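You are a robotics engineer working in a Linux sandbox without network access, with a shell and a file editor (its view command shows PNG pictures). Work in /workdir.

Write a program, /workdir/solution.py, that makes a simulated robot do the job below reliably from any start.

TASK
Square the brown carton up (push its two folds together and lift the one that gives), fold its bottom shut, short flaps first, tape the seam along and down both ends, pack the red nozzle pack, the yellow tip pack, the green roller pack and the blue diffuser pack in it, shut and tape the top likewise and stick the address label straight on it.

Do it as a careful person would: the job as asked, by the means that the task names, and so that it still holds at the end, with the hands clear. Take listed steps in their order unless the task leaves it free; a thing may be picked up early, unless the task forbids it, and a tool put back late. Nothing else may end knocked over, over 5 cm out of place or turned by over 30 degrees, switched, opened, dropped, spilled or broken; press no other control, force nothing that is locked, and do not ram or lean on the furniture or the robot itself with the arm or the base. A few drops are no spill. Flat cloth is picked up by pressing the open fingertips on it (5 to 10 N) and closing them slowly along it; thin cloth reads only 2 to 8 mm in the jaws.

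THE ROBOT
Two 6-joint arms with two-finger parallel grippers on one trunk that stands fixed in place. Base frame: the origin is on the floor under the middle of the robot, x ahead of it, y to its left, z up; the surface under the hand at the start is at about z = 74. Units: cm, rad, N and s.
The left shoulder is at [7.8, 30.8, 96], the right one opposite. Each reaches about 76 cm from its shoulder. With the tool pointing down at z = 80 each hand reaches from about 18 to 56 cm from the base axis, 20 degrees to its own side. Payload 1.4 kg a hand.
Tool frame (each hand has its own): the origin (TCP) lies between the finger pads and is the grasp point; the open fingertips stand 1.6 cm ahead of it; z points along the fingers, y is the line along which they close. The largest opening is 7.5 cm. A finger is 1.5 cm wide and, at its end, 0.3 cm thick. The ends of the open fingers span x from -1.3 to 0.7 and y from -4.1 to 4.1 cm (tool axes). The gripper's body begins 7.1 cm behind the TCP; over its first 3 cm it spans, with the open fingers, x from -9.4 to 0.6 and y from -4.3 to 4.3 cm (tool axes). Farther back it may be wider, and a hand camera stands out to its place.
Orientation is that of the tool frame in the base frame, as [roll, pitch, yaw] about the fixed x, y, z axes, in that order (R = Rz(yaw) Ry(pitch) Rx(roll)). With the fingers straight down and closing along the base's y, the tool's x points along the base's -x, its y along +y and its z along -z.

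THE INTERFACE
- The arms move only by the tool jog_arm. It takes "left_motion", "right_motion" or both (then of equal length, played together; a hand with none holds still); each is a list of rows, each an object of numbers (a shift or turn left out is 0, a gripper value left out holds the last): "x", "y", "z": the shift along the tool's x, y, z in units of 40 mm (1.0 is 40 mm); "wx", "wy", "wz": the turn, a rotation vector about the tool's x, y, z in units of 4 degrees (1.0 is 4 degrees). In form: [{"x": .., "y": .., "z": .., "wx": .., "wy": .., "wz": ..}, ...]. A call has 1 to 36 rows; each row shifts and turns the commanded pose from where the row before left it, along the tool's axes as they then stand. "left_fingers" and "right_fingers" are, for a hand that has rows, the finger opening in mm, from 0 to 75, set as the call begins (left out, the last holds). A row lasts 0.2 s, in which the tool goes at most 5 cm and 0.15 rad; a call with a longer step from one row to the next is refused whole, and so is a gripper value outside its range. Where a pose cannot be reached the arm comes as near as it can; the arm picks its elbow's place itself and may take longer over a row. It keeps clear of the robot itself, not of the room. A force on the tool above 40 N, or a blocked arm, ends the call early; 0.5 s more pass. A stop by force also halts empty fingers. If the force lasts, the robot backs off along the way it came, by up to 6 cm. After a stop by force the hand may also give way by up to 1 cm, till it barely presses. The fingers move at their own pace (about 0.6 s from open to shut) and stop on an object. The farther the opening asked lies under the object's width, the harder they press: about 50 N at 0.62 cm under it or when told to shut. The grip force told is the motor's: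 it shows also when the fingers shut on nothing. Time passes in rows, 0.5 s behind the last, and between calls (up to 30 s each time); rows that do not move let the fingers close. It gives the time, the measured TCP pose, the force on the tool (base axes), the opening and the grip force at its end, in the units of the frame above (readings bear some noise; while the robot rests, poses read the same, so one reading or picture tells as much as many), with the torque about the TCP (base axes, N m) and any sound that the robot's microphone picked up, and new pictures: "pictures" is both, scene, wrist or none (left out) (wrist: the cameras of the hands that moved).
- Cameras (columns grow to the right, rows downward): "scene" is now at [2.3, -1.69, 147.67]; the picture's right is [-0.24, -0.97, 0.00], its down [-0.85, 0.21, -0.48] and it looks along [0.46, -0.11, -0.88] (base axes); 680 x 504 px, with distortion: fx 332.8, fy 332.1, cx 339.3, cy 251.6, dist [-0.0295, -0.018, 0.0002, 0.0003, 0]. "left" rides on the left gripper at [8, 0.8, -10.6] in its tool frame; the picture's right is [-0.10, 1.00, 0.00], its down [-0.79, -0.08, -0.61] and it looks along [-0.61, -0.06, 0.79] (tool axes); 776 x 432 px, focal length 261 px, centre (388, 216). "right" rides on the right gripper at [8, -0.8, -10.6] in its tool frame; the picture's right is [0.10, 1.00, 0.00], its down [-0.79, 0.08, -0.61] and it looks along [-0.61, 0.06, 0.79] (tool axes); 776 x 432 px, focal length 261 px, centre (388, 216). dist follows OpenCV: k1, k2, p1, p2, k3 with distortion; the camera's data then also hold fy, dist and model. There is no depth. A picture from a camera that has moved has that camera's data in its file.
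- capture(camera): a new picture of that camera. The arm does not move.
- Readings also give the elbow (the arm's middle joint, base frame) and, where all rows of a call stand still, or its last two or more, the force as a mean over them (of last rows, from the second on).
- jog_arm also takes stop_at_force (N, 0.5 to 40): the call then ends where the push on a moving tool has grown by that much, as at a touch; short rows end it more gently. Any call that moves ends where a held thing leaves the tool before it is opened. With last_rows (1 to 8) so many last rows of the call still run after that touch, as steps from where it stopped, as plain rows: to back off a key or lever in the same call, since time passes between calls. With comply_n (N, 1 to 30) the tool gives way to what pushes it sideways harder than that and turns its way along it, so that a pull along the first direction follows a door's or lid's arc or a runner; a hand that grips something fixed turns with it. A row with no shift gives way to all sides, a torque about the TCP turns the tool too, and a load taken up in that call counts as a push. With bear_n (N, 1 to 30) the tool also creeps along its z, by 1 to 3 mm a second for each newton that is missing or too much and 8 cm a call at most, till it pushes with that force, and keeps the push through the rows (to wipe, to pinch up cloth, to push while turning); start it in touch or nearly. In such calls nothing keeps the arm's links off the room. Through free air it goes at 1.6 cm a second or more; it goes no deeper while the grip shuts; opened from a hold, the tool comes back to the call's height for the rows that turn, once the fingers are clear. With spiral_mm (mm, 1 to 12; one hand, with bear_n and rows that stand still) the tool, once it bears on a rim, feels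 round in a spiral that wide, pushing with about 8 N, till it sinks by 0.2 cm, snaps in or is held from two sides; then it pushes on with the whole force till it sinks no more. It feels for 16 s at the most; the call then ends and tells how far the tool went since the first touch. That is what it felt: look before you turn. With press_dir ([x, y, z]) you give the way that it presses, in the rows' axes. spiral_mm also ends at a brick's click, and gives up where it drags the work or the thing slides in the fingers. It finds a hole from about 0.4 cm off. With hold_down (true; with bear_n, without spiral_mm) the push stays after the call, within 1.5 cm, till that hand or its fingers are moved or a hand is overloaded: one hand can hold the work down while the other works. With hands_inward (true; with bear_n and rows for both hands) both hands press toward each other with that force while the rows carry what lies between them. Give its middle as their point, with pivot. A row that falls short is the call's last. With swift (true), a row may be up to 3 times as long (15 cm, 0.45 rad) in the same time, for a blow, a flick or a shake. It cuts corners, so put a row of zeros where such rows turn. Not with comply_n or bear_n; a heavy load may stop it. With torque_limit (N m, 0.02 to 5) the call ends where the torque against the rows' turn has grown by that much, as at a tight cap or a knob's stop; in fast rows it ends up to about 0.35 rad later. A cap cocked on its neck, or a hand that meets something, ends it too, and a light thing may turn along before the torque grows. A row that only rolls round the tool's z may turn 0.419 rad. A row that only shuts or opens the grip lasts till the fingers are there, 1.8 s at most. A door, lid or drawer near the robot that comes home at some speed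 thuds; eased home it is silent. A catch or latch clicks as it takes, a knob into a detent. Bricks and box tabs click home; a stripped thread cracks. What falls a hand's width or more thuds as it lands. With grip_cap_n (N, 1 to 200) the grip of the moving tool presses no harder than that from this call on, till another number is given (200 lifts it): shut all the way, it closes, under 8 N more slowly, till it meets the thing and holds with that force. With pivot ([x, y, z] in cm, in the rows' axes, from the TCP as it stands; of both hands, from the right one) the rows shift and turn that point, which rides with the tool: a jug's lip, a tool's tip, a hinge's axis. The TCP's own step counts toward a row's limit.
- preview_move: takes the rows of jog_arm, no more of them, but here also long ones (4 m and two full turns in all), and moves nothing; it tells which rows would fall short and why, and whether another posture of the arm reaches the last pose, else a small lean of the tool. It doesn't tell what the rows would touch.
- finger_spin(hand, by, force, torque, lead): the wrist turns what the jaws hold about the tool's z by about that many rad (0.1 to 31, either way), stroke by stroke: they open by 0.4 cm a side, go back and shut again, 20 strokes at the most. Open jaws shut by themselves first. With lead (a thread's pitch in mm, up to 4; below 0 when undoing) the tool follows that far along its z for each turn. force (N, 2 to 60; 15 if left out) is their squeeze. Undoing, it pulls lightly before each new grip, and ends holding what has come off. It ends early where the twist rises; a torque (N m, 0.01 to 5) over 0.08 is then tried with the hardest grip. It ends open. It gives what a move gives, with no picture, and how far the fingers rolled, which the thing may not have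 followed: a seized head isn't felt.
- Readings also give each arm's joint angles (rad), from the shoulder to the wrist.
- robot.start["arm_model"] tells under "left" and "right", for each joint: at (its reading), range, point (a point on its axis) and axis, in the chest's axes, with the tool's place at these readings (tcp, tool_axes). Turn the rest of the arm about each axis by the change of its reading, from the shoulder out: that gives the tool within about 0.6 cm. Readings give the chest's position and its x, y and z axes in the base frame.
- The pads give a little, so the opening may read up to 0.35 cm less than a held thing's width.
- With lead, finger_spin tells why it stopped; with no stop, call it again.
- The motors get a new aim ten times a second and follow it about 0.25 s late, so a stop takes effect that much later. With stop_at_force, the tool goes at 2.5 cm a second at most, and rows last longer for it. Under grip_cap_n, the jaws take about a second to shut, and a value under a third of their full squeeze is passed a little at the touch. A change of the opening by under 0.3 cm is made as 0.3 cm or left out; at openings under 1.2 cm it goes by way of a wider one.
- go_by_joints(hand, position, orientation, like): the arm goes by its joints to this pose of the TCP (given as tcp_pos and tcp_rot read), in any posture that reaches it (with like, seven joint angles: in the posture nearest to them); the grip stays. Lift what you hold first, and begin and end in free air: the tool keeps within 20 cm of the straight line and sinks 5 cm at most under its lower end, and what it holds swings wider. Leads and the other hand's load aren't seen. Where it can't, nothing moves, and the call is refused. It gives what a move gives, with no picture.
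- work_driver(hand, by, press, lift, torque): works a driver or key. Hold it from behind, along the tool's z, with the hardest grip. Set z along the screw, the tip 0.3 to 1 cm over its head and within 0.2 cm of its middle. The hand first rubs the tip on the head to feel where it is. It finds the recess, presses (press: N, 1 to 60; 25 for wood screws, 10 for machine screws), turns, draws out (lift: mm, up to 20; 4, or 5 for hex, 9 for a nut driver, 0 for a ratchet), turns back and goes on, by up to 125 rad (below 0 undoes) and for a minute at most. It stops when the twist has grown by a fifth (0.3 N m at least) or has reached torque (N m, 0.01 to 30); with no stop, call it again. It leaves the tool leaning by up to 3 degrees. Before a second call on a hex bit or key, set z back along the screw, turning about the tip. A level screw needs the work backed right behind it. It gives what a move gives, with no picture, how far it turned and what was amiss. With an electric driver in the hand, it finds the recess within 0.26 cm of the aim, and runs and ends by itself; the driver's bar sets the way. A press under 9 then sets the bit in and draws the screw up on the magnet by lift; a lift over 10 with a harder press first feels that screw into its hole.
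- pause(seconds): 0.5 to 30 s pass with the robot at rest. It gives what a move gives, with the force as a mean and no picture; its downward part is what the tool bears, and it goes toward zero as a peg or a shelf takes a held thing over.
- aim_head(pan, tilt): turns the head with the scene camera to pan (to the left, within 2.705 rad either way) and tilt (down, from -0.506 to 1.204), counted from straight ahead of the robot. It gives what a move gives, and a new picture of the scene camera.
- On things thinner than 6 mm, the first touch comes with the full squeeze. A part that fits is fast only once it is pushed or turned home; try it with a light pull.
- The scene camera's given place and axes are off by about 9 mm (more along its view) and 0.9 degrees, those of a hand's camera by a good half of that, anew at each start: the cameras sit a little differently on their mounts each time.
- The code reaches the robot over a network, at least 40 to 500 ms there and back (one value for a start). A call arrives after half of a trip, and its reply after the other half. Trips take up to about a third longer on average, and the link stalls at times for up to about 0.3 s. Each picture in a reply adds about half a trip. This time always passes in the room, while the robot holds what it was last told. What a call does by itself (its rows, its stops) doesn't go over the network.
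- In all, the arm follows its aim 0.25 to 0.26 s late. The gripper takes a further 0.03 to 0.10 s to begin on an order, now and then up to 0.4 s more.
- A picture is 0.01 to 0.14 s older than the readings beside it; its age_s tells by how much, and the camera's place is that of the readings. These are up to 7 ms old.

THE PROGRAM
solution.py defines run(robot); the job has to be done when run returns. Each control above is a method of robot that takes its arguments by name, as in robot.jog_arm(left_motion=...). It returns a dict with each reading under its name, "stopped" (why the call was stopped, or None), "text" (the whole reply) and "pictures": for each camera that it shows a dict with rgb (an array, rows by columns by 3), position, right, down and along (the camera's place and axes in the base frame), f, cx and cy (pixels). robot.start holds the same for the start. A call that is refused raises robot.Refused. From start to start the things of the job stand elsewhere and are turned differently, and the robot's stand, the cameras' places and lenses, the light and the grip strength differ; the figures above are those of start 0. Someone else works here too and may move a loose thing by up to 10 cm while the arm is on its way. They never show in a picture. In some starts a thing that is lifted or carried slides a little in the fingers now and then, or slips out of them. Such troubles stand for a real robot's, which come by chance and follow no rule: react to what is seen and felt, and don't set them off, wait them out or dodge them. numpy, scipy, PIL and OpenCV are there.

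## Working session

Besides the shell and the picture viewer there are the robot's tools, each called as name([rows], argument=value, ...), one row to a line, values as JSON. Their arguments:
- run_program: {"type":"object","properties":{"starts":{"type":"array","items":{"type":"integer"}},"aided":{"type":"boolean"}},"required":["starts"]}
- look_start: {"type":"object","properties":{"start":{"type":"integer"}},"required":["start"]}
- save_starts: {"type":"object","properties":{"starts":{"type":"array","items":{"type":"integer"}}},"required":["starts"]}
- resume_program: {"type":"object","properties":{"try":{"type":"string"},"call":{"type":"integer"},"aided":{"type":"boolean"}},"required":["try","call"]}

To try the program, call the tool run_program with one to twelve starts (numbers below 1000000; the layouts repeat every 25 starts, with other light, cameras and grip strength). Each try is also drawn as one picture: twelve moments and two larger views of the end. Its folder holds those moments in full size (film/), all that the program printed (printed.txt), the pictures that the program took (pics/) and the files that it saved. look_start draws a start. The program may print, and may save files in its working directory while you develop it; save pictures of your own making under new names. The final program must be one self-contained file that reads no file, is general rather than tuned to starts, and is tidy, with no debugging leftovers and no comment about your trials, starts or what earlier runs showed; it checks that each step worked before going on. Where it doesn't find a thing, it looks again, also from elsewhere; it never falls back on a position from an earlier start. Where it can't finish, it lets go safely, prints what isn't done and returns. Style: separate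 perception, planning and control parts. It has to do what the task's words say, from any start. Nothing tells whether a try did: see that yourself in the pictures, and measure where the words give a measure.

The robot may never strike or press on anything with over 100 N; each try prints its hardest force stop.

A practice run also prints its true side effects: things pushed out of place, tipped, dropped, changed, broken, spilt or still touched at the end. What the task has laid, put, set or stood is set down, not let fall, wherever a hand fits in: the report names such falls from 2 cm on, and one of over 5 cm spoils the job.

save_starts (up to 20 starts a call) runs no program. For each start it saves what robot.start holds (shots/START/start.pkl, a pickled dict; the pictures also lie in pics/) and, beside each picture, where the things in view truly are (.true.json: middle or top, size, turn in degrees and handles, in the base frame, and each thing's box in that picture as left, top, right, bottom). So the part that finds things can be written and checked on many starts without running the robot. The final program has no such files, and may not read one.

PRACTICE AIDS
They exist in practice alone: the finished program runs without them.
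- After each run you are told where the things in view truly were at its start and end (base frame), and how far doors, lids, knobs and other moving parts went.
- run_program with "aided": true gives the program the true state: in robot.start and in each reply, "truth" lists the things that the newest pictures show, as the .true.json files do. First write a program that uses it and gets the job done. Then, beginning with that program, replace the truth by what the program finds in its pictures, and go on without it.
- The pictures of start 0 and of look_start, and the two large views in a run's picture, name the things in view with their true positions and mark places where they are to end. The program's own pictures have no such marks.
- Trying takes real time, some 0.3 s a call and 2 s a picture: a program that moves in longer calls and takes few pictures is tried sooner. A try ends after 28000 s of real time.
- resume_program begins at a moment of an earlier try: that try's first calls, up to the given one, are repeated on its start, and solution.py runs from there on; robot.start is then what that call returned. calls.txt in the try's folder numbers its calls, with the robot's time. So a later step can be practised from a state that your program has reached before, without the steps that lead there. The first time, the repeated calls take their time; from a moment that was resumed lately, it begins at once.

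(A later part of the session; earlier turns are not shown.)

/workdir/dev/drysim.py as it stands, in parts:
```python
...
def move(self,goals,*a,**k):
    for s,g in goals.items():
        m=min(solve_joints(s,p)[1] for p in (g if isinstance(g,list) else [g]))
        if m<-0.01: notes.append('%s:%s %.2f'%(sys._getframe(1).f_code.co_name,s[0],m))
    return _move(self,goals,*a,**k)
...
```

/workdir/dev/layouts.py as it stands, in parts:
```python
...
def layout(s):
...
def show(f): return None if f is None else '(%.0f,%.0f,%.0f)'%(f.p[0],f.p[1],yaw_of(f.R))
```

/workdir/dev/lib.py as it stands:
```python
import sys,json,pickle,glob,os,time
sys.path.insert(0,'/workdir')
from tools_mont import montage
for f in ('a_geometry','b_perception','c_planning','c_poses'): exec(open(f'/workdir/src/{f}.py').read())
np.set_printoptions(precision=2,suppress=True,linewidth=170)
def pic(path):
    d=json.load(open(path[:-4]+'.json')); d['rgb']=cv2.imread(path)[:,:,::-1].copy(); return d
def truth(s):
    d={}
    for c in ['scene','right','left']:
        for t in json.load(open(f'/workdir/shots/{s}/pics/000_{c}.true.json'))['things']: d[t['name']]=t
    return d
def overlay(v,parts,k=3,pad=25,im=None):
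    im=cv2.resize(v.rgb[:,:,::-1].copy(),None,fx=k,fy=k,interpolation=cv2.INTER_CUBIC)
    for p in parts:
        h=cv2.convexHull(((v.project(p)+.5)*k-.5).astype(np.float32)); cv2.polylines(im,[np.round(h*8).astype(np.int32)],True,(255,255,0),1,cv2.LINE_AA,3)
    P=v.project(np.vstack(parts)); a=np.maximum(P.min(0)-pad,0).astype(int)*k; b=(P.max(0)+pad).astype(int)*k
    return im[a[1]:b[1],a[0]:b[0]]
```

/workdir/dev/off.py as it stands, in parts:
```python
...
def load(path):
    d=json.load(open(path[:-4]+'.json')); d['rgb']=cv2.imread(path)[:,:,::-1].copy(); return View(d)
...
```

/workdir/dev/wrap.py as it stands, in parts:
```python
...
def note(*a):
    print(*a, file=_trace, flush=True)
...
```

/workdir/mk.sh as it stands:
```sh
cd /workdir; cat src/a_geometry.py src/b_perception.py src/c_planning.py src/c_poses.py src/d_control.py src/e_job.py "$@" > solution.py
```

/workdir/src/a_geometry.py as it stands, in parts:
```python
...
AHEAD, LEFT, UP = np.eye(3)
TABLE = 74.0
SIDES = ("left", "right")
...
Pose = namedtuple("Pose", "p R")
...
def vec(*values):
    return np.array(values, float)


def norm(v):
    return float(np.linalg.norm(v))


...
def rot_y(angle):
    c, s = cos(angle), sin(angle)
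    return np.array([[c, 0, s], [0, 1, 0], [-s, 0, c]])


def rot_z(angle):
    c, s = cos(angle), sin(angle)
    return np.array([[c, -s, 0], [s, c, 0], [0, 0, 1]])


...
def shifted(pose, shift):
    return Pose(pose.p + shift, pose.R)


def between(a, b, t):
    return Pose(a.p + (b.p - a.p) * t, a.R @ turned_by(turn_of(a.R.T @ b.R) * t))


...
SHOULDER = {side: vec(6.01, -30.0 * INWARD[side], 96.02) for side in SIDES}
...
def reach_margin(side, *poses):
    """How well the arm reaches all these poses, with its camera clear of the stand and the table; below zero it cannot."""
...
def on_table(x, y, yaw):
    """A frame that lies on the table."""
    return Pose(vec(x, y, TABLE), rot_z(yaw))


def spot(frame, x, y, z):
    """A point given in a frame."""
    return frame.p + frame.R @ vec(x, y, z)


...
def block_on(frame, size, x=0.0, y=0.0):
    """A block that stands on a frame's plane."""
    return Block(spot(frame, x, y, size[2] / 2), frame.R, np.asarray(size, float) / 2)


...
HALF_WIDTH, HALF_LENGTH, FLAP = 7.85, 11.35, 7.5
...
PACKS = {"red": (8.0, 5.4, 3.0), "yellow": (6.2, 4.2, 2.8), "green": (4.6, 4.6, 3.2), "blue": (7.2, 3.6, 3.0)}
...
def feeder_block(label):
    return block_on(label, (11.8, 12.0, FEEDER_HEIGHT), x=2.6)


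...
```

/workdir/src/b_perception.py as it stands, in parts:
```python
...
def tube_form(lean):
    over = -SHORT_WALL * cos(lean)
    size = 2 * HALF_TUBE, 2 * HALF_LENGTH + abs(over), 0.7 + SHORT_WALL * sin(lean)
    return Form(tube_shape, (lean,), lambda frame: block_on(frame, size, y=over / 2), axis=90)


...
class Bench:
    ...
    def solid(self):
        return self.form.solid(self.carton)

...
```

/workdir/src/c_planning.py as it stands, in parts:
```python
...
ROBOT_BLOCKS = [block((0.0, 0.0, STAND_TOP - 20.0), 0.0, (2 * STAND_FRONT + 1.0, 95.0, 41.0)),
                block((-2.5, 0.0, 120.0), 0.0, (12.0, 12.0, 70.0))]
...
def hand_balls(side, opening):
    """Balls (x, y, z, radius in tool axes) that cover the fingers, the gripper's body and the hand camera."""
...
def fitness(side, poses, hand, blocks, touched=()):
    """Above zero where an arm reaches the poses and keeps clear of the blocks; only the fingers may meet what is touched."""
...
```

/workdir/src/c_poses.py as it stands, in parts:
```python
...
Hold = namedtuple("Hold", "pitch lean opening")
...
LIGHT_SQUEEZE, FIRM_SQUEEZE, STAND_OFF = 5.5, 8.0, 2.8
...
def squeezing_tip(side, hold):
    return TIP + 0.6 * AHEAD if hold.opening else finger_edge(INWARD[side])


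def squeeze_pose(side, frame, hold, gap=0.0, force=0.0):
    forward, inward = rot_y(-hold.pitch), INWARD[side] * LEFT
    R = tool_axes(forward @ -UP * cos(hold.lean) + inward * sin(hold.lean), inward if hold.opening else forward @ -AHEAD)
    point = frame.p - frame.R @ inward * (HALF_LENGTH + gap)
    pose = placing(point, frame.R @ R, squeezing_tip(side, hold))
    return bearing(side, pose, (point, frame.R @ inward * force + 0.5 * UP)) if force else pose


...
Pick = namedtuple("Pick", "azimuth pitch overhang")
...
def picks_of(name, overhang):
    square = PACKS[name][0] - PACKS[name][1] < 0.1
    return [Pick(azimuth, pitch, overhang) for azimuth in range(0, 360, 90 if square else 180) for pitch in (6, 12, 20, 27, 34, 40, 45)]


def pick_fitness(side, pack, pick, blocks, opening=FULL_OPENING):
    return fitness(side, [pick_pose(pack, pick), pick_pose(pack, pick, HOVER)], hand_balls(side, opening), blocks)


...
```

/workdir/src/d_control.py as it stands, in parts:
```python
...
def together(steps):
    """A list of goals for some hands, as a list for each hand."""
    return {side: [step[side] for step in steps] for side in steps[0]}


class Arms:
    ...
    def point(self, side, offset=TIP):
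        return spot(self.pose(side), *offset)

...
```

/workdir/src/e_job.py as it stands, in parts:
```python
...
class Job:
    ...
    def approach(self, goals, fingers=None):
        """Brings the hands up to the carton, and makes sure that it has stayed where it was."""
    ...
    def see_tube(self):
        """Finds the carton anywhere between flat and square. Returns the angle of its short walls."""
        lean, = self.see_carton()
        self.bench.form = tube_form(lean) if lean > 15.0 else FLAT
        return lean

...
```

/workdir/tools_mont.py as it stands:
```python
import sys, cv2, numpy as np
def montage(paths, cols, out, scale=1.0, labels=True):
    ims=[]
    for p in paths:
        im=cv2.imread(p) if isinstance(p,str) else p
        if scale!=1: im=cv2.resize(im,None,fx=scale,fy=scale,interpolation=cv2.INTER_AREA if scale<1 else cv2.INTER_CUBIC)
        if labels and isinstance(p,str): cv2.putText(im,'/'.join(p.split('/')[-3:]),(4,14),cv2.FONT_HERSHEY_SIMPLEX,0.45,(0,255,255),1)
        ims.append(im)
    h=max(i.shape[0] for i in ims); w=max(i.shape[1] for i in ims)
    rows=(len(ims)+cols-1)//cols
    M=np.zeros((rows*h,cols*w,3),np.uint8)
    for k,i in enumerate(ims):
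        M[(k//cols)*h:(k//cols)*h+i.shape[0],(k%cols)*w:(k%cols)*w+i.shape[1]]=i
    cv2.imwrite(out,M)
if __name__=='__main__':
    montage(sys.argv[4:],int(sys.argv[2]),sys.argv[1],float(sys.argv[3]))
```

View /workdir/v/m.png

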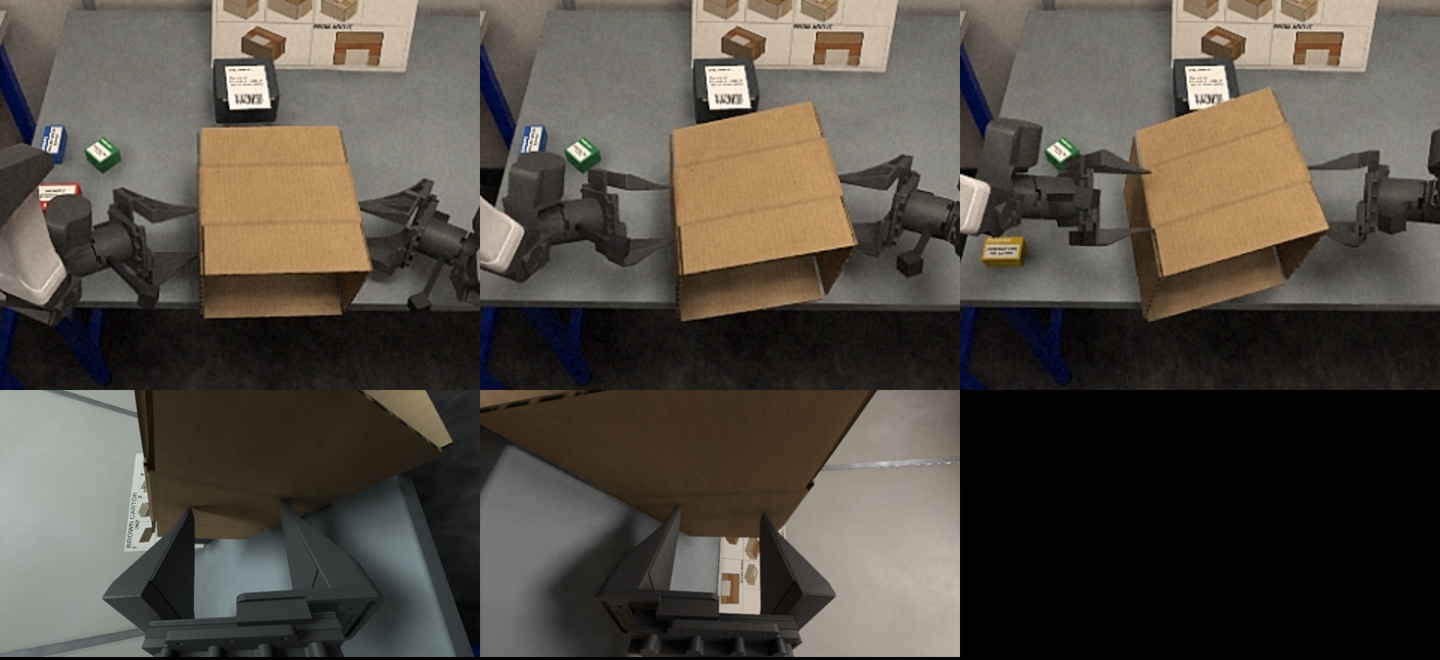

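```bash
cd /workdir && python3 - <<'EOF'
import pickle,numpy as np
np.set_printoptions(precision=2,suppress=True,linewidth=200)
exec(open('/workdir/src/a_geometry.py').read())
L=pickle.load(open('runs/087_start0/log.pkl','rb'))
for n,name,ch,x,aim in L:
    if 71<=n<=75 and x.get('truth'):
        print('#',n)
        for t in x['truth']:
            if 'carton' in t['name'] and 'inside' not in t['name']: print('   ',t['name'][13:],t.get('centre'),t.get('axis'),t.get('now'),t.get('yaw'),t.get('tilt'))
        if n==72: print(x['truth'][0]); print([t for t in x['truth'] if 'left wall' in t['name']])
EOF
```

```text
# 71
     [43.4, -9.8, 74.2] None None -88.0 0
    left wall [43.1, 1.5, 81.9] [-1.0, -0.03, 0.0] 90.9 None None
    right bottom flap [35.3, -21.2, 81.9] [0.0, -0.02, -1.0] 0.0 None None
    left bottom flap [34.6, 1.2, 81.9] [0.0, 0.02, 1.0] -0.0 None None
    right top flap [52.3, -20.6, 81.9] [0.0, 0.02, 1.0] -0.0 None None
    left top flap [51.6, 1.8, 81.9] [0.0, -0.02, -1.0] -0.0 None None
    back wall [43.4, -9.6, 89.5] [-1.0, -0.03, 0.0] 89.1 None None
    back bottom flap [34.5, -9.9, 89.5] [0.03, -1.0, 0.0] 0.0 None None
    front bottom flap [34.6, -10.1, 74.2] [-0.03, 1.0, 0.0] 0.1 None None
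    back top flap [52.3, -9.3, 89.5] [-0.03, 1.0, 0.0] 0.0 None None
# 72
     [43.3, -9.4, 74.2] None None -88.0 0
    right wall [43.7, -20.6, 81.9] [-1.0, -0.04, 0.0] 89.3 None None
    left wall [42.9, 1.7, 81.9] [-1.0, -0.04, 0.0] 89.3 None None
    left bottom flap [34.4, 1.4, 81.9] [0.0, -0.01, 1.0] -0.0 None None
    right bottom flap [35.2, -20.9, 81.9] [0.0, 0.01, -1.0] 0.0 None None
    right top flap [52.2, -20.3, 81.9] [0.0, -0.01, 1.0] -0.0 None None
    left top flap [51.4, 2.0, 81.9] [0.0, 0.01, -1.0] -0.0 None None
    back wall [43.3, -9.5, 89.6] [-1.0, -0.04, 0.0] 90.7 None None
    back bottom flap [34.5, -9.9, 89.6] [0.04, -1.0, 0.0] 0.0 None None
    front bottom flap [34.4, -9.7, 74.2] [-0.04, 1.0, 0.0] 0.1 None None
    back top flap [52.2, -9.2, 89.6] [-0.04, 1.0, 0.0] 0.0 None None
{'name': 'brown carton', 'centre': [43.3, -9.4, 74.2], 'size': [22.0, 10.1, 0.4], 'yaw': -88.0, 'tilt': 0, 'foot_top_z': [74.0, 74.4]}
[{'name': 'brown carton left wall', 'centre': [42.9, 1.7, 81.9], 'moves': 'turns', 'axis': [-1.0, -0.04, 0.0], 'pivot': [42.9, 1.4, 89.4], 'now': 89.3, 'shut_open': [90.0, 0.0]}]
# 73
     [43.6, -9.4, 74.8] None None -87.0 3
    right wall [44.1, -20.6, 83.1] [-1.0, -0.05, 0.0] 85.8 None None
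    left wall [43.0, 1.7, 81.9] [-1.0, -0.05, 0.0] 85.8 None None
    left bottom flap [34.5, 1.2, 81.9] [0.0, -0.01, 1.0] 0.0 None None
    right bottom flap [35.6, -21.1, 83.1] [0.0, 0.01, -1.0] 0.0 None None
    right top flap [52.6, -20.2, 83.1] [0.0, -0.01, 1.0] -0.0 None None
    left top flap [51.5, 2.1, 81.9] [0.0, 0.01, -1.0] -0.0 None None
    back wall [43.6, -9.6, 90.2] [-1.0, -0.05, 0.0] 94.2 None None
    back bottom flap [34.7, -10.0, 90.2] [0.05, -1.0, 0.06] 0.0 None None
    front bottom flap [34.7, -9.8, 74.8] [-0.05, 1.0, -0.06] 0.1 None None
    back top flap [52.5, -9.1, 90.2] [-0.05, 1.0, -0.06] 0.0 None None
# 74
     [43.1, -8.1, 76.8] None None -85.0 13
    right wall [44.3, -19.2, 86.9] [-1.0, -0.08, 0.03] 74.9 None None
    right bottom flap [35.8, -19.9, 87.2] [-0.03, 0.04, -1.0] 0.0 None None
    left wall [42.4, 2.5, 82.0] [-1.0, -0.08, 0.03] 74.9 None None
    left bottom flap [33.9, 1.9, 82.3] [0.03, -0.04, 1.0] 0.0 None None
    right top flap [52.7, -18.5, 86.6] [0.03, -0.04, 1.0] -0.0 None None
    left top flap [50.8, 3.2, 81.7] [-0.03, 0.04, -1.0] -0.0 None None
    back wall [43.6, -8.5, 92.1] [-1.0, -0.08, 0.03] 105.1 None None
    back bottom flap [34.7, -9.3, 92.4] [0.09, -0.97, 0.22] 0.0 None None
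    back top flap [52.4, -7.8, 91.9] [-0.09, 0.97, -0.22] 0.0 None None
    front bottom flap [34.2, -8.8, 77.1] [-0.09, 0.97, -0.22] 0.1 None None
# 75
     [44.0, -4.5, 77.2] None None -79.0 16
    right bottom flap [37.8, -17.8, 87.9] [-0.03, 0.17, -0.98] 1.1 None None
    right wall [46.2, -16.3, 87.9] [-0.98, -0.18, 0.0] 63.6 None None
    left wall [42.2, 4.9, 81.8] [-0.98, -0.18, 0.0] 63.6 None None
    left bottom flap [33.9, 3.3, 81.8] [0.03, -0.17, 0.98] 0.0 None None
    back wall [44.4, -6.9, 92.4] [-0.98, -0.18, 0.0] 116.4 None None
    back bottom flap [35.7, -8.6, 92.4] [0.18, -0.94, 0.28] 0.0 None None
    right top flap [54.5, -14.7, 87.9] [0.03, -0.17, 0.98] -0.0 None None
    left top flap [50.6, 6.4, 81.8] [-0.03, 0.17, -0.98] -0.0 None None
    back top flap [53.2, -5.3, 92.4] [-0.18, 0.94, -0.28] 0.0 None None
    front bottom flap [35.2, -6.1, 77.3] [-0.18, 0.94, -0.28] 0.1 None None
```

```bash
cd /workdir && cat > dev/x21.py <<'EOF'
def experiment(job, px):
    arms, bench = job.arms, job.bench
    job.see_tube()
    start = Pose(vec(*bench.solid().centre[:2], TABLE + HALF_WIDTH + 1) + bench.carton.R @ AHEAD * -0.5, bench.carton.R)
    def walls(tag):
        note("  >>", tag, "left z %.1f right z %.1f th %.0f" % (px.T["th"]["centre"][2], px.T["brown carton right wall".replace("brown carton","C")]["centre"][2], px.T["th"]["now"]))
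    for holds, forces in (({"left": Hold(60, 52, 7.5), "right": Hold(75, 52, 7.5)}, (8, 11)), ({"left": Hold(60, 62, 7.5), "right": Hold(75, 62, 7.5)}, (5.5, 8)), ({"left": Hold(60, 45, 0), "right": Hold(75, 45, 0)}, (5.5,))):
        def hands(frame, gap, force=0.0):
            return {side: squeeze_pose(side, frame, holds[side], gap, force) for side in SIDES}
        job.approach(hands(start, STAND_OFF), {side: holds[side].opening for side in SIDES})
        for force in forces:
            arms.move(together([hands(start, 0.0), hands(start, 0.0, force)]), step=1.1, pictures="scene")
            left, right = (arms.point(side, squeezing_tip(side, holds[side])) for side in SIDES)
            gap = float(np.clip((left - right) @ start.R @ LEFT / 2 - HALF_LENGTH, -1.0, 1.0)); note('gap', gap, holds, force)
            arms.move(hands(start, gap, force)); walls("squeezed")
            arms.move(hands(shifted(start, UP * 2.0), gap, force), step=1.1); walls("lifted")
            arms.move(together([hands(start, gap, force), hands(start, gap), hands(start, 1.5)]), step=1.1); walls("down")
        arms.move(hands(start, STAND_OFF))
EOF
./mkdev.py - 086_start0 c67 dev/x21.py
```

```text
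resume /workdir/runs/086_start0 call 67
```

resume_program(try="086_start0", call=67, aided=true)

```text
start 0: the program ran to its end; ended at 227 s after 33 calls; force stops 0; side effects: none; picture: runs/088_start0/film.png
truly, at the start (base frame, cm): brown carton middle [43.6, -23.1, 74.2], turned -72.0 degrees; red nozzle pack middle [43.4, -3.7, 75.5], turned 99.0 degrees; brown carton inside top [39.4, -24.6, 81.8], turned -72.0 degrees; yellow tip pack middle [39.0, 8.3, 75.4], turned -92.0 degrees; green roller pack middle [61.9, 4.9, 75.6], turned 133.0 degrees; blue diffuser pack middle [54.4, 15.4, 75.5], turned 33.0 degrees; address label middle [73.7, -6.7, 81.5], turned -87.0 degrees; brown carton left bottom flap middle [34.4, -22.5, 74.8], turned to 0.0 degrees (shut 90.0, open 0.0); brown carton front bottom flap middle [35.2, -25.9, 74.2], turned to 0.0 degrees (shut 90.0, open 0.0); brown carton left wall middle [42.5, -19.8, 74.8], turned to 2.0 degrees (shut 90.0, open 0.0); brown carton back bottom flap middle [39.9, -40.2, 75.1], turned to 0.0 degrees (shut 90.0, open 0.0); brown carton left top flap middle [50.6, -17.1, 74.8], turned to 0.0 degrees (shut 90.0, open 0.0); brown carton front top flap middle [52.0, -20.4, 74.2], turned to 0.0 degrees (shut 90.0, open 0.0); brown carton back wall middle [48.3, -37.4, 75.1], turned to 178.0 degrees (shut 90.0, open 0.0); brown carton back top flap middle [56.7, -34.6, 75.1], turned to 0.0 degrees (shut 90.0, open 0.0)
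truly, at the end (base frame, cm): brown carton middle [44.2, -8.7, 74.2], turned -83.0 degrees; red nozzle pack middle [51.1, 27.2, 75.5], turned 92.0 degrees; green roller pack middle [61.4, 20.2, 75.6], turned -134.0 degrees; blue diffuser pack middle [64.0, 29.9, 75.5], turned 1.0 degrees; address label middle [73.7, -6.7, 81.5], turned -87.0 degrees; brown carton left wall middle [43.0, 1.8, 81.9], turned to 85.3 degrees (shut 90.0, open 0.0); brown carton right wall middle [45.6, -20.5, 81.8], turned to 85.3 degrees (shut 90.0, open 0.0); brown carton right bottom flap middle [37.1, -21.4, 81.8], turned to 0.0 degrees (shut 90.0, open 0.0); brown carton left bottom flap middle [34.5, 0.8, 81.9], turned to -0.0 degrees (shut 90.0, open 0.0); brown carton left top flap middle [51.4, 2.8, 81.9], turned to -0.0 degrees (shut 90.0, open 0.0); brown carton right top flap middle [54.0, -19.5, 81.8], turned to -0.0 degrees (shut 90.0, open 0.0); brown carton back wall middle [44.3, -10.0, 89.5], turned to 94.7 degrees (shut 90.0, open 0.0); brown carton back bottom flap middle [35.5, -11.0, 89.5], turned to 0.0 degrees (shut 90.0, open 0.0); brown carton front bottom flap middle [35.4, -9.8, 74.2], turned to 0.2 degrees (shut 90.0, open 0.0); brown carton front top flap middle [53.0, -7.7, 74.2], turned to 0.7 degrees (shut 90.0, open 0.0); brown carton back top flap middle [53.2, -8.9, 89.5], turned to 0.0 degrees (shut 90.0, open 0.0)
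truly, parts that move: brown carton left bottom flap turns from 90 (shut) to 0 (open) degrees: 0 at the start, 0 to 0 on the way, -0 at the end; brown carton front bottom flap turns from 90 (shut) to 0 (open) degrees: 0 at the start, 0 to 0.2 on the way, 0.2 at the end; brown carton left wall turns from 90 (shut) to 0 (open) degrees: 2 at the start, 2 to 90.9 on the way, 85.3 at the end; brown carton back bottom flap turns from 90 (shut) to 0 (open) degrees: 0 at the start, 0 to 0 on the way, 0 at the end; brown carton left top flap turns from 90 (shut) to 0 (open) degrees: 0 at the start, 0 to 0 on the way, -0 at the end; brown carton front top flap turns from 90 (shut) to 0 (open) degrees: 0 at the start, 0 to 0.7 on the way, 0.7 at the end; brown carton back wall turns from 90 (shut) to 0 (open) degrees: 178 at the start, 89.1 to 178 on the way, 94.7 at the end; brown carton back top flap turns from 90 (shut) to 0 (open) degrees: 0 at the start, 0 to 0 on the way, 0 at the end
DONE | 226 s, 100 calls, 9 pics | []
```

```bash
cd /workdir && grep -v "find_carton\|PIC$" runs/088_start0/trace.txt | sed 's/move<experiment//' | cut -c1-150
```

```text
=== STEP 0 experiment at call 67
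#68 0 picture<scene<find<see_carton PIC | C=[43.4 -9.8 74.2],-88,t0 | red=[51.1 27.2 75.5],92,t0 | yellow=[41. 27.3 75.4],-88,t0 | green=[61.4 20.2 75
#69 176 move<travel<approach<experiment L[41.6 6.1 82.8] F[0 0 -1] g0.0 R[42.8 -25.2 83.1] F[1 0 0] g0.0 | bT=0
#70 178 move<settle<approach<experiment L[41.8 6.3 83.1] F[0 0 -1] g7.5 R[42.6 -25.3 82.9] F[-1 1 0] g7.5
#72 180  PIC L[41.2 2.8 83.4] F[-2 7 3] g7.5 R[42.5 -22.2 83.2] F[-1 -6 1] g7.5 | C=[43.1 -9.4 74.2],-87,t0
gap -0.47425251510062694 {'left': Hold(pitch=60, lean=52, opening=7.5), 'right': Hold(pitch=75, lean=52, opening=7.5)} 8
#73 181  L[41.2 2.6 83.4] F[-2 9 2] g7.5 R[43. -22.3 83.2] F[0 -10 -1] g7.5
  >> squeezed left z 81.9 right z 81.9 th 89
#74 183  L[41.4 2.6 85.2] F[0 8 -2] g7.5 R[42.9 -22.2 85.2] F[2 -7 -2] g7.5 | C=[43.2 -9.5 75.1],-85,t5 | th=83
  >> lifted left z 81.9 right z 83.8 th 83
#75 185  L[41.7 4.8 83. ] F[0 -1 -2] g7.5 R[42.6 -23.9 82.9] F[0 1 0] g7.5 | C=[43.3 -9.4 74.2],-85,t0 | th=88
  >> down left z 81.9 right z 81.9 th 88
#76 187  PIC L[41.2 2.9 83.4] F[-1 10 -1] g7.5 R[42.4 -22. 83.2] F[1 -8 0] g7.5
gap -0.5267767780615493 {'left': Hold(pitch=60, lean=52, opening=7.5), 'right': Hold(pitch=75, lean=52, opening=7.5)} 11
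#77 188  L[41.4 2.7 83.3] F[0 11 2] g7.5 R[42.8 -22.1 83.2] F[1 -11 -1] g7.5
  >> squeezed left z 81.9 right z 81.9 th 88
#78 189  L[41.5 2.6 85.2] F[0 10 -1] g7.5 R[42.9 -22.1 85.2] F[1 -11 -2] g7.5 | C=[43.5 -9.2 75.1],-84,t5 | th=83
  >> lifted left z 81.9 right z 83.8 th 83
#79 192  L[41.8 4.8 83.2] F[0 -2 0] g7.5 R[42.7 -23.9 82.8] F[0 2 -2] g7.5 | C=[43.6 -9.3 74.2],-84,t0 | th=88
  >> down left z 81.9 right z 81.9 th 88
#80 193  L[41.6 6.1 83. ] F[-1 -1 -3] g7.5 R[42.7 -25.1 82.8] F[0 1 -2] g7.5
#81 195 move<travel<approach<experiment L[41.9 6.2 83. ] F[0 0 1] g0.0 R[43.1 -25.3 82.9] F[0 0 1] g0.0
#82 196 move<settle<approach<experiment L[42.1 6.4 83. ] F[-2 -1 0] g7.5 R[43.1 -25.3 82.9] F[1 0 -1] g7.5
#84 198  PIC L[41.6 3. 83.2] F[0 4 -2] g7.5 R[42.8 -22.2 83.2] F[0 -5 0] g7.5 | label feeder=[76.3 -6.6 77.7],-87,t0
gap -0.4464527863612471 {'left': Hold(pitch=60, lean=62, opening=7.5), 'right': Hold(pitch=75, lean=62, opening=7.5)} 5.5
#85 200  L[41.6 2.9 83.2] F[-1 6 0] g7.5 R[43. -22.2 83.2] F[0 -5 0] g7.5
  >> squeezed left z 81.9 right z 81.9 th 88
#86 201  L[41.8 3. 84.7] F[0 5 -3] g7.5 R[43. -22.1 84.9] F[3 -7 -5] g7.5 | C=[43.6 -9. 75.8],-84,t1
  >> lifted left z 83.4 right z 83.5 th 87
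#87 203  L[42. 4.8 82.9] F[-1 -1 2] g7.5 R[42.9 -23.9 82.6] F[1 1 -1] g7.5 | C=[43.8 -9.1 74.2],-84,t0
  >> down left z 81.9 right z 81.9 th 88
#88 204  PIC L[41.5 3. 83.2] F[1 5 -3] g7.5 R[42.8 -22.1 83.2] F[2 -3 -2] g7.5
gap -0.48149272356285167 {'left': Hold(pitch=60, lean=62, opening=7.5), 'right': Hold(pitch=75, lean=62, opening=7.5)} 8
#89 206  L[41.6 2.9 83.1] F[-2 10 4] g7.5 R[43. -22.1 83.2] F[0 -8 0] g7.5
  >> squeezed left z 81.9 right z 81.9 th 87
#90 207  L[41.7 2.9 84.7] F[1 8 -2] g7.5 R[42.9 -22.1 84.9] F[1 -6 -1] g7.5 | C=[43.8 -9. 75.7],-84,t0
  >> lifted left z 83.4 right z 83.4 th 87
#91 209  L[42. 4.9 82.9] F[0 1 0] g7.5 R[42.9 -23.9 82.7] F[2 2 -4] g7.5 | C=[43.9 -9. 74.2],-83,t0
  >> down left z 81.9 right z 81.9 th 87
#92 210  L[41.9 6.2 82.7] F[0 -2 1] g7.5 R[43. -25.2 82.7] F[1 2 -2] g7.5
#93 216 move<travel<approach<experiment L[41.2 5.9 83.1] F[0 0 0] g0.0 R[42.5 -25.1 83.2] F[0 -2 1] g0.0
#94 218 move<settle<approach<experiment L[41.5 5.9 83.3] F[0 0 -1] g0.0 R[42.2 -25. 83.2] F[1 -1 1] g0.0
#96 220  PIC L[41.3 2.6 83.8] F[-1 6 0] g0.0 R[42.2 -21.8 83.3] F[2 -3 -4] g0.0
gap -0.4704169583336384 {'left': Hold(pitch=60, lean=45, opening=0), 'right': Hold(pitch=75, lean=45, opening=0)} 5.5
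#97 222  L[41.5 2.4 83.8] F[-1 6 0] g0.0 R[42.5 -21.9 83.3] F[1 -7 -1] g0.0
  >> squeezed left z 81.9 right z 81.8 th 87
#98 223  L[41.2 2.6 84.9] F[0 4 -2] g0.0 R[42.3 -21.7 85.1] F[1 -4 -4] g0.0 | C=[43.6 -8.9 75.5],-83,t3
  >> lifted left z 82.8 right z 83.6 th 85
#99 225  L[41.3 4.6 83. ] F[2 -1 -2] g0.0 R[42.2 -23.6 82.9] F[0 2 -1] g0.0 | C=[44.2 -8.7 74.2],-83,t0
  >> down left z 81.9 right z 81.8 th 85
#100 226  L[41.3 5.8 83. ] F[0 0 0] g0.0 R[42.4 -25. 82.9] F[0 2 -2] g0.0
DONE
```

```bash
cd /workdir/dev && cat > t_scan.py <<'EOF'
from layouts import *
import lib
def frames_for(start,end,ahead,turn):
    high = start.p[2] - TABLE
    edge=lambda angle: rot_y(angle) @ vec(ahead, 0, -high)
    landed=lambda angle: Pose(spot(end, -high, 0, 0) - end.R @ edge(angle), end.R)
    frames = [start]
    for t in np.linspace(0, 1, 7):
        p, R = between(start, landed(turn), t)
        frames.append(Pose(vec(*p[:2], TABLE + 1.5 - edge(turn * t)[2]), R @ rot_y(turn * t)))
    return frames + [Pose(landed(angle).p - UP * sink, end.R @ rot_y(turn)) for angle, sink in ((turn, 0), (45 + turn / 2, 0.3), (90, 0.3))]
for (x,y,yaw),st in (((44,-10,0),(44,-3)),((38,-4,-5),(42,-4)),((47,-7,5),(47,0))):
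  start=Pose(vec(x-2,y,TABLE+8.85),rot_z(yaw)); frames=frames_for(start,on_table(*st,0),14.55,90)
  carton=tube_form(90).solid(on_table(x,y,yaw))
  for side in SIDES:
    print((x,y),side)
    for lean in (62,68,74,80,86):
        row=[]
        for pitch in range(20,130,10):
            hold=Hold(pitch,lean,7.5); hand=hand_balls(side,7.5)
            poses = [squeeze_pose(side, frame, hold) for frame in frames[1::2]] + [squeeze_pose(side, frames[k], hold, STAND_OFF) for k in (0, -1)]
            commands = [squeeze_pose(side, frame, hold, 0.0, FIRM_SQUEEZE) for frame in frames[::2]]
            row.append(min(reach_margin(side, *commands), 0.03 + fitness(side, [squeeze_pose(side, frames[0], hold)], hand, [], [carton]),fitness(side, poses, hand, ROBOT_BLOCKS)))
        print('   lean',lean,' '.join('%5.2f'%v for v in row))
print('pitch      ',' '.join('%5d'%v for v in range(20,130,10)))
EOF
python3 t_scan.py
```

```text
(44, -10) left
   lean 62 -0.49 -0.31 -0.11  0.08  0.15  0.05 -0.12 -0.28 -0.43 -0.57 -0.69
   lean 68 -0.40 -0.22 -0.04  0.07  0.10  0.07 -0.06 -0.21 -0.35 -0.48 -0.60
   lean 74 -0.31 -0.14 -0.08 -0.04  0.01  0.07 -0.01 -0.14 -0.26 -0.37 -0.48
   lean 80 -0.51 -0.42 -0.33 -0.25 -0.18 -0.11 -0.04 -0.07 -0.16 -0.25 -0.34
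   lean 86 -1.03 -1.03 -1.07 -0.90 -0.74 -0.61 -0.49 -0.38 -0.27 -0.17 -0.14
(44, -10) right
   lean 62 -0.58 -0.44 -0.28 -0.12  0.05  0.15  0.10 -0.26 -0.89 -1.23 -1.41
   lean 68 -0.51 -0.38 -0.24 -0.10  0.05  0.09  0.03 -0.18 -1.38 -1.53 -1.61
   lean 74 -0.45 -0.34 -0.22 -0.10  0.02  0.05  0.00 -0.56 -1.56 -1.96 -1.90
   lean 80 -0.40 -0.32 -0.23 -0.14 -0.18 -0.30 -0.47 -0.65 -0.91 -1.08 -2.05
   lean 86 -0.39 -0.43 -0.47 -0.52 -0.58 -0.64 -0.70 -0.76 -0.81 -0.84 -0.88
(38, -4) left
   lean 62 -0.38 -0.20 -0.00  0.15  0.15 -0.01 -0.24 -0.45 -0.67 -0.87 -1.04
   lean 68 -0.30 -0.11  0.08  0.15  0.15  0.05 -0.17 -0.37 -0.59 -0.80 -0.98
   lean 74 -0.20 -0.02  0.12  0.13  0.11  0.10 -0.10 -0.29 -0.52 -0.74 -0.94
   lean 80 -0.09 -0.12 -0.18 -0.19 -0.18 -0.15 -0.11 -0.21 -0.47 -0.71 -0.92
   lean 86 -0.96 -0.99 -0.99 -0.99 -0.99 -0.82 -0.67 -0.53 -0.54 -0.87 -1.12
(38, -4) right
   lean 62 -0.51 -0.37 -0.23 -0.09  0.07 -0.15 -0.44 -0.71 -0.97 -1.21 -1.40
   lean 68 -0.44 -0.33 -0.20 -0.07  0.06 -0.05 -0.34 -0.60 -0.92 -1.19 -1.40
   lean 74 -0.39 -0.29 -0.19 -0.08  0.03  0.06 -0.23 -0.51 -0.93 -1.25 -1.48
   lean 80 -0.35 -0.28 -0.20 -0.12 -0.05  0.03 -0.12 -0.42 -1.33 -1.63 -1.79
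   lean 86 -0.34 -0.30 -0.26 -0.23 -0.21 -0.19 -0.18 -0.34 -0.81 -1.16 -1.41
(47, -7) left
   lean 62 -0.72 -0.54 -0.34 -0.15  0.06  0.03 -0.13 -0.29 -0.44 -0.58 -0.70
   lean 68 -0.61 -0.44 -0.28 -0.10  0.08  0.06 -0.08 -0.22 -0.36 -0.49 -0.60
   lean 74 -0.52 -0.38 -0.23 -0.07  0.09  0.08 -0.03 -0.15 -0.27 -0.38 -0.49
   lean 80 -0.45 -0.33 -0.22 -0.13 -0.06  0.01  0.01 -0.08 -0.17 -0.26 -0.35
   lean 86 -1.01 -0.84 -0.69 -0.55 -0.43 -0.32 -0.21 -0.10 -0.05 -0.10 -0.14
(47, -7) right
   lean 62 -0.72 -0.54 -0.34 -0.15  0.06  0.15  0.13 -0.08 -0.60 -0.93 -1.13
   lean 68 -0.61 -0.44 -0.28 -0.10  0.08  0.10  0.04 -0.01 -0.89 -1.17 -1.30
   lean 74 -0.52 -0.38 -0.23 -0.07  0.09  0.05  0.01 -0.84 -1.72 -1.58 -1.55
   lean 80 -0.45 -0.33 -0.24 -0.29 -0.39 -0.55 -0.79 -1.11 -1.31 -1.77 -1.71
   lean 86 -0.78 -0.85 -0.87 -0.91 -0.95 -1.00 -1.06 -1.14 -1.22 -1.29 -1.35
pitch          20    30    40    50    60    70    80    90   100   110   120
```

```bash
cd /workdir && grep -n "pull_pack" -A3 runs/086_start9/trace.txt | grep -v "^--" | cut -c1-200 | head -34; grep -n "pull_pack" -A1 runs/086_start23/trace.txt | grep -v "^--" | cut -c1-200 | head -24
```

```text
44:#31 81 move<travel<pull_pack<clear_away L[20.1 49.9 98. ] F[0 0 -1] g0.0 R[69.5 -3.5 81.4] F[-7 -3 2] g0.0 | carton leaflet=[91.2 -32.1 87.3],-92,t0
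45:#32 81 hand<see_pack_below<pull_pack<clear_away PIC
46-    find_pack_below green [69.6 -3.1 86.9] misfit 0.06 seen 0.91
47:#33 85 move<drag<pull_pack<clear_away R[68.2 -3.7 77.4] F[-5 -2 5] g0.0
48:#34 88 move<drag<pull_pack<clear_away R[57. -8.2 74.3] F[2 0 2] g0.0 | green=[67.1 -4.6 75.6],156,t0
49:#35 90 move<drag<pull_pack<clear_away R[56.9 -8.2 78.1] F[-1 0 -1] g0.0
50:#36 94 move<travel<park<pull_pack R[20.1 -50. 98.1] F[2 -2 0] g0.0
51-#37 94 picture<scene<find<see_things PIC
52-    find_gun  [ 60.1 -62.3  30.5] misfit 0.05 seen 0.96
53-    find_label  [ 58.1  15.  -12.6] misfit 0.02 seen 1.00
58:#40 102 move<travel<pull_pack<clear_away R[66.6 -4.8 81.8] F[-2 -1 1] g0.0
59:#41 102 hand<see_pack_below<pull_pack<clear_away PIC
60-    find_pack_below green [66.6 -4.7 69.8] misfit 0.03 seen 0.94
61:#42 106 move<drag<pull_pack<clear_away R[65.3 -5.1 77.7] F[-7 -2 5] g0.0
62:#43 109 move<drag<pull_pack<clear_away R[54. -9.5 74.6] F[3 1 -1] g0.0
63:#44 111 move<drag<pull_pack<clear_away R[54. -9.6 78.2] F[-2 0 -1] g0.0
64:#45 115 move<travel<park<pull_pack R[20.3 -49.8 98. ] F[1 0 -1] g0.0
65-#46 115 picture<scene<find<see_things PIC
66-    find_gun  [ 60.2 -62.3  30.5] misfit 0.05 seen 0.96
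67-    find_label  [ 58.1  15.  -13.1] misfit 0.02 seen 1.00
72:#49 123 move<travel<pull_pack<clear_away R[66.3 -4.9 81.5] F[2 0 0] g0.0
73:#50 123 hand<see_pack_below<pull_pack<clear_away PIC
74-    find_pack_below green [ 66.2  -4.8 158.1] misfit 0.03 seen 0.94
75:#51 127 move<drag<pull_pack<clear_away R[65. -5.5 77.7] F[0 0 4] g0.0
76:#52 130 move<drag<pull_pack<clear_away R[53.7 -9.8 74.6] F[3 1 0] g0.0 | green=[62. -8.6 76.3],111,t90
77:#53 132 move<drag<pull_pack<clear_away R[53.7 -9.6 78.3] F[-1 0 -1] g0.0
78:#54 136 move<travel<park<pull_pack R[20. -50.2 97.9] F[2 -2 0] g0.0
79-#55 136 picture<scene<find<see_things PIC
80-    find_gun  [ 60.1 -62.3  30.4] misfit 0.05 seen 0.96
81-    find_label  [ 58.1  15.  -12.6] misfit 0.02 seen 1.00
55:#41 84 move<travel<pull_pack<clear_away L[19.9 50.1 97.9] F[0 0 -1] g0.0 R[62.2 -17.3 81.6] F[-2 -1 1] g0.0 | carton leaflet=[89.9 -40. 87.3],-90,t0
56:#42 84 hand<see_pack_below<pull_pack<clear_away PIC
57-    find_pack_below blue [ 62.3 -16.1  97.3] misfit 0.00 seen 0.98
58:#43 86 move<drag<pull_pack<clear_away R[61.5 -16.7 78.4] F[2 -1 6] g0.0 | blue=[63.1 -16.6 75.5],-83,t0
59:#44 89 move<drag<pull_pack<clear_away R[49.6 -19.2 76.3] F[2 0 -1] g0.0 | C=[43.1 -31.8 74.2],-72,t0 | blue=[59.6 -17. 75.8],-82,t90
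60:#45 90 move<drag<pull_pack<clear_away R[49.6 -19.1 80.1] F[2 0 -2] g0.0
61:#46 94 move<travel<park<pull_pack R[20.1 -50. 97.7] F[2 -1 0] g0.0
62-#47 94 picture<scene<find<see_things PIC
```

```bash
cd /workdir/dev && cat > t_far.py <<'EOF'
from layouts import *
for n in range(25):
    L=layout(n)
    fix=[L['leaflet'],feeder_block(L['label'])]
    for name,pack in L['packs'].items():
        blocks=fix+[block_on(p,PACKS[k]) for k,p in L['packs'].items() if k!=name]
        best={}
        for side in SIDES:
            for skew in (0,15,-15,30,-30,45,-45):
                for pick in picks_of(name,0.0)+[Pick(a,48,0) for a in range(0,360,90 if name=='green' else 180)]:
                    f=pick_fitness(side,Pose(pack.p,pack.R@rot_z(skew)),pick,fix)
                    key=abs(skew)
                    if f>best.get(key,(-9,))[0]: best[key]=(round(f,2),side[0],pick.pitch)
        if best[0][0]<0.03:
            print(n,name,show(pack),'dist L %.0f R %.0f'%tuple(norm((pack.p-SHOULDER[s])[:2]) for s in SIDES),'label',show(L['label']),best)
EOF
python3 t_far.py
```

```text
6 blue (58,7,-93) dist L 57 R 64 label (70,1,-34) {0: (0.02, 'l', 45), 15: (0.15, 'l', 40), 30: (0.15, 'l', 34), 45: (0.15, 'l', 27)}
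9 green (70,-3,174) dist L 72 R 70 label (58,15,-13) {0: (-0.26, 'r', 48), 15: (-0.14, 'r', 48), 30: (-0.11, 'r', 48), 45: (-0.16, 'r', 48)}
16 green (68,2,-80) dist L 68 R 70 label (67,21,-14) {0: (-0.2, 'r', 48), 15: (-0.05, 'l', 48), 30: (0.01, 'l', 48), 45: (-0.01, 'l', 48)}
17 yellow (62,0,83) dist L 63 R 64 label (69,8,0) {0: (-0.17, 'r', 48), 15: (0.03, 'r', 45), 30: (np.float64(0.08), 'r', 45), 45: (0.13, 'r', 40)}
17 blue (69,-9,124) dist L 74 R 66 label (69,8,0) {0: (-0.57, 'l', 48), 15: (-0.47, 'r', 48), 30: (-0.18, 'r', 48), 45: (np.float64(0.02), 'r', 48)}
19 blue (67,-4,-14) dist L 70 R 66 label (64,25,9) {0: (-0.08, 'r', 48), 15: (np.float64(0.02), 'r', 48), 30: (0.08, 'r', 45), 45: (0.08, 'r', 45)}
21 yellow (63,-8,-168) dist L 68 R 61 label (64,3,0) {0: (np.float64(-0.07), 'r', 48), 15: (np.float64(-0.06), 'r', 48), 30: (np.float64(-0.02), 'r', 48), 45: (np.float64(0.07), 'r', 45)}
23 blue (62,-17,-83) dist L 73 R 58 label (64,-2,0) {0: (-0.39, 'r', 34), 15: (-0.04, 'r', 48), 30: (0.15, 'r', 40), 45: (0.15, 'r', 34)}
```

```bash
cd /workdir && sed -n 56,133p src/b_perception.py && sed -n 243,254p src/b_perception.py && sed -n 276,300p src/b_perception.py; grep -n "find_pack.* blue" runs/086_start23/trace.txt | cut -c1-100 | sed -n 3,8p;  grep -n "find_pack.* green" runs/086_start9/trace.txt | cut -c1-100 | sed -n 7,11p; ls runs/086_start23/pics | grep right.png | head -4; ls runs/086_start9/pics | grep right.png | head -5
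```

```text
    def from_above(self, image, z):
        return self.sample(image, np.dstack([TOP_VIEW, np.full(TOP_VIEW.shape[:2], z)]))

    def tones(self):
        """Hue, strength of colour and lightness of every pixel, as compared with the bare table."""
        logs = np.log(cv2.GaussianBlur(self.rgb.astype(np.float32), (0, 0), 0.6) + 4.0)
        rows, columns = np.mgrid[0:logs.shape[0]:6, 0:logs.shape[1]:6]
        x, y, _ = self.at_height(np.dstack([columns, rows]), TABLE).transpose(2, 0, 1)
        near = logs[rows, columns]
        grey = np.ptp(near, axis=2) < 0.3
        table = near[grey & (x > 35) & (x < 78) & (y > -55) & (y < 45)]
        table = table if len(table) > 100 else near[grey]
        table = table[table[:, 1] > np.percentile(table[:, 1], 75) - 0.45]
        red, green, blue = (logs - np.median(table, axis=0)).transpose(2, 0, 1)
        return np.degrees(np.arctan2(blue - green, red - green)), np.hypot(blue - green, red - green), green

    def coloured(self, colour):
        """How surely (0 to 1) each pixel is of a colour."""
        hue, strength, light = self.tones
        if colour == "white":
            return np.clip((light - 0.1) / 0.2, 0, 1) * (strength < 0.35)
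        low, high, least = COLOURS[colour]
        return np.clip((strength / least - 0.6) / 0.8, 0, 1) * ((hue > low) & (hue < high) & (light > -1.8))

    def evidence(self, *colours):
        """For each pixel: up to 1 where it has one of the colours, down to -1 where it shows something else."""
        evidence = 2 * np.max([self.coloured(colour) for colour in colours], axis=0) - 1
        return np.where(self.hidden, np.maximum(evidence, 0), evidence).astype(np.float32)

    def patches(self, mask, z, least, most):
        """Middles of the patches of a mask that cover between least and most square cm at a height, largest first."""
        count, names, stats, middles = cv2.connectedComponentsWithStats(mask.astype(np.uint8))
        found = []
        for k in range(1, count):
            p, right, below = self.at_height(middles[k] + vec(0, 0, 1, 0, 0, 1).reshape(3, 2), z)
            area = stats[k, cv2.CC_STAT_AREA] * norm(np.cross(right - p, below - p))
            if least < area < most:
                found.append((area, p))
        return [p for _, p in sorted(found, key=lambda patch: -patch[0])]


def fit_outline(view, evidence, shape, guesses, steps, margin=4.0):
    """Fits the values of a shape (values -> convex sets of points) so that its outline holds most of the evidence."""
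    steps = np.asarray(steps, float)
    points = np.vstack([part for guess in guesses for part in shape(guess)])
    pixels = view.project(points)
    border = margin * view.K[0, 0] / norm(points.mean(axis=0) - view.position)
    low = np.maximum(pixels.min(axis=0) - border, 0).astype(int)
    high = np.minimum(pixels.max(axis=0) + border, evidence.shape[::-1]).astype(int)
    if (high - low).min() < 8:
        return Fit(np.array(guesses[0], float), 1.0, 0.0)
    zoom = 360.0 / (high - low).max()
    field = cv2.resize(evidence[low[1]:high[1], low[0]:high[0]], None, fx=zoom, fy=zoom, interpolation=cv2.INTER_LINEAR)

    def outline(values):
        mask = np.zeros(field.shape, np.uint8)
        for part in shape(values):
            hull = cv2.convexHull(((view.project(part) - low + 0.5) * zoom - 0.5).astype(np.float32))
            cv2.fillConvexPoly(mask, np.round(np.clip(hull, -9999, 9999) * 16).astype(np.int32), 1, cv2.LINE_8, 4)
        return mask

    def held(values):
        return cv2.sumElems(cv2.copyTo(field, outline(values)))[0]

    first = np.array(max(guesses, key=held), float)
    size = max(outline(first).sum(), 1)
    best = np.zeros(len(steps))
    for reach in (1.0, -0.5, 0.25):
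        simplex = best + np.vstack([0 * best, reach * np.eye(len(steps))])
        best = optimize.minimize(lambda u: 2e-4 * u @ u - held(first + u * steps) / size, best, method="Nelder-Mead",
                                 options={"initial_simplex": simplex, "xatol": 0.03, "fatol": 1e-3, "maxfev": 70 * len(steps)}).x
    mask = outline(first + best * steps)
    inside, around = field[mask > 0], field[(cv2.distanceTransform(1 - mask, cv2.DIST_L2, 3) < 0.5 * zoom * border) & (mask == 0)]
    size = max(len(inside), 1)
    return Fit(first + best * steps, ((inside < -0.5).sum() + (around > 0.5).sum()) / size, (inside > 0.5).sum() / size)


def search(view, evidence, shape, middles, yaws, more=(), more_steps=()):
    """The best fit of a shape whose first part is seen at one of the middles, in any of the yaws."""
    fits = []
    for middle in middles:
        guesses = []
        for yaw in yaws:
            centre = shape((0.0, 0.0, yaw, *more))[0].mean(axis=0)
            guesses.append((*(view.at_height(view.project(middle), centre[2]) - centre)[:2], yaw, *more))
        fits.append(fit_outline(view, evidence, shape, guesses, (1.0, 1.0, 5.0, *more_steps)))
    return min(fits, key=lambda fit: fit.misfit, default=Fit(None, 1.0, 0.0))


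def filled_in(mask):
    """A mask with each of its patches made convex."""
    filled = np.zeros(mask.shape, np.uint8)
    for contour in cv2.findContours(mask.astype(np.uint8), cv2.RETR_EXTERNAL, cv2.CHAIN_APPROX_SIMPLE)[0]:
        cv2.fillConvexPoly(filled, cv2.convexHull(contour), 1)
    return filled


def pack_evidence(view, name):
    """A pack's colour and the white print that borders on it, as evidence and as a mask."""
    colour, white = view.coloured(name) > 0.5, view.coloured("white") > 0.5
    _, prints, stats, _ = cv2.connectedComponentsWithStats(white.astype(np.uint8))
    beside = np.unique(prints[white & (cv2.dilate(colour.astype(np.uint8), np.ones((5, 5))) > 0)])
    white = np.isin(prints, beside[stats[beside, cv2.CC_STAT_AREA] < 2 * colour.sum()])
    filled = filled_in(cv2.morphologyEx((colour | white).astype(np.uint8), cv2.MORPH_CLOSE, np.ones((3, 3))))
    return np.maximum(view.evidence(name), 2.0 * (white | cv2.erode(filled, np.ones((3, 3)))) - 1).astype(np.float32), filled


def find_pack(view, name, table, taken=()):
    """A pack that lies on the table, outside the blocks that other things take."""
    evidence, filled = pack_evidence(view, name)
    middles = [p for p in view.patches(filled, TABLE + 2.0, 8, 140) if within(table, p) and clearance(np.r_[p, 0][None], taken) > 0]
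    return search(view, evidence, pack_shape(name), middles[:3], range(0, 180, 12))


66:    find_pack blue [ 60.5 -17.3 106.8] misfit 0.23 seen 0.68
68:    find_pack blue [ 60.4 -17.3 105.9] misfit 0.22 seen 0.68
70:    find_pack blue [ 60.3 -17.2 105.9] misfit 0.20 seen 0.72
76:    find_pack_below blue [46.6  1.7 78.7] misfit 1.00 seen 0.00
87:    find_pack blue [ 60.4 -17.2 106.1] misfit 0.21 seen 0.70
89:    find_pack blue [ 60.4 -17.3  98. ] misfit 0.21 seen 0.71
83:    find_pack green [ 62.9  -8.3 170.3] misfit 0.22 seen 0.73
85:    find_pack green [62.8 -8.4 94.1] misfit 0.12 seen 0.81
92:    find_pack_below green [ 63.   -8.6 115.4] misfit 0.20 seen 0.99
102:    find_pack green [ 62.9  -8.2 170.9] misfit 0.24 seen 0.72
106:    find_pack green [62.8 -8.4  2.6] misfit 0.18 seen 0.73
000_right.png
052_right.png
066_right.png
078_right.png
000_right.png
041_right.png
053_right.png
065_right.png
079_right.png
```

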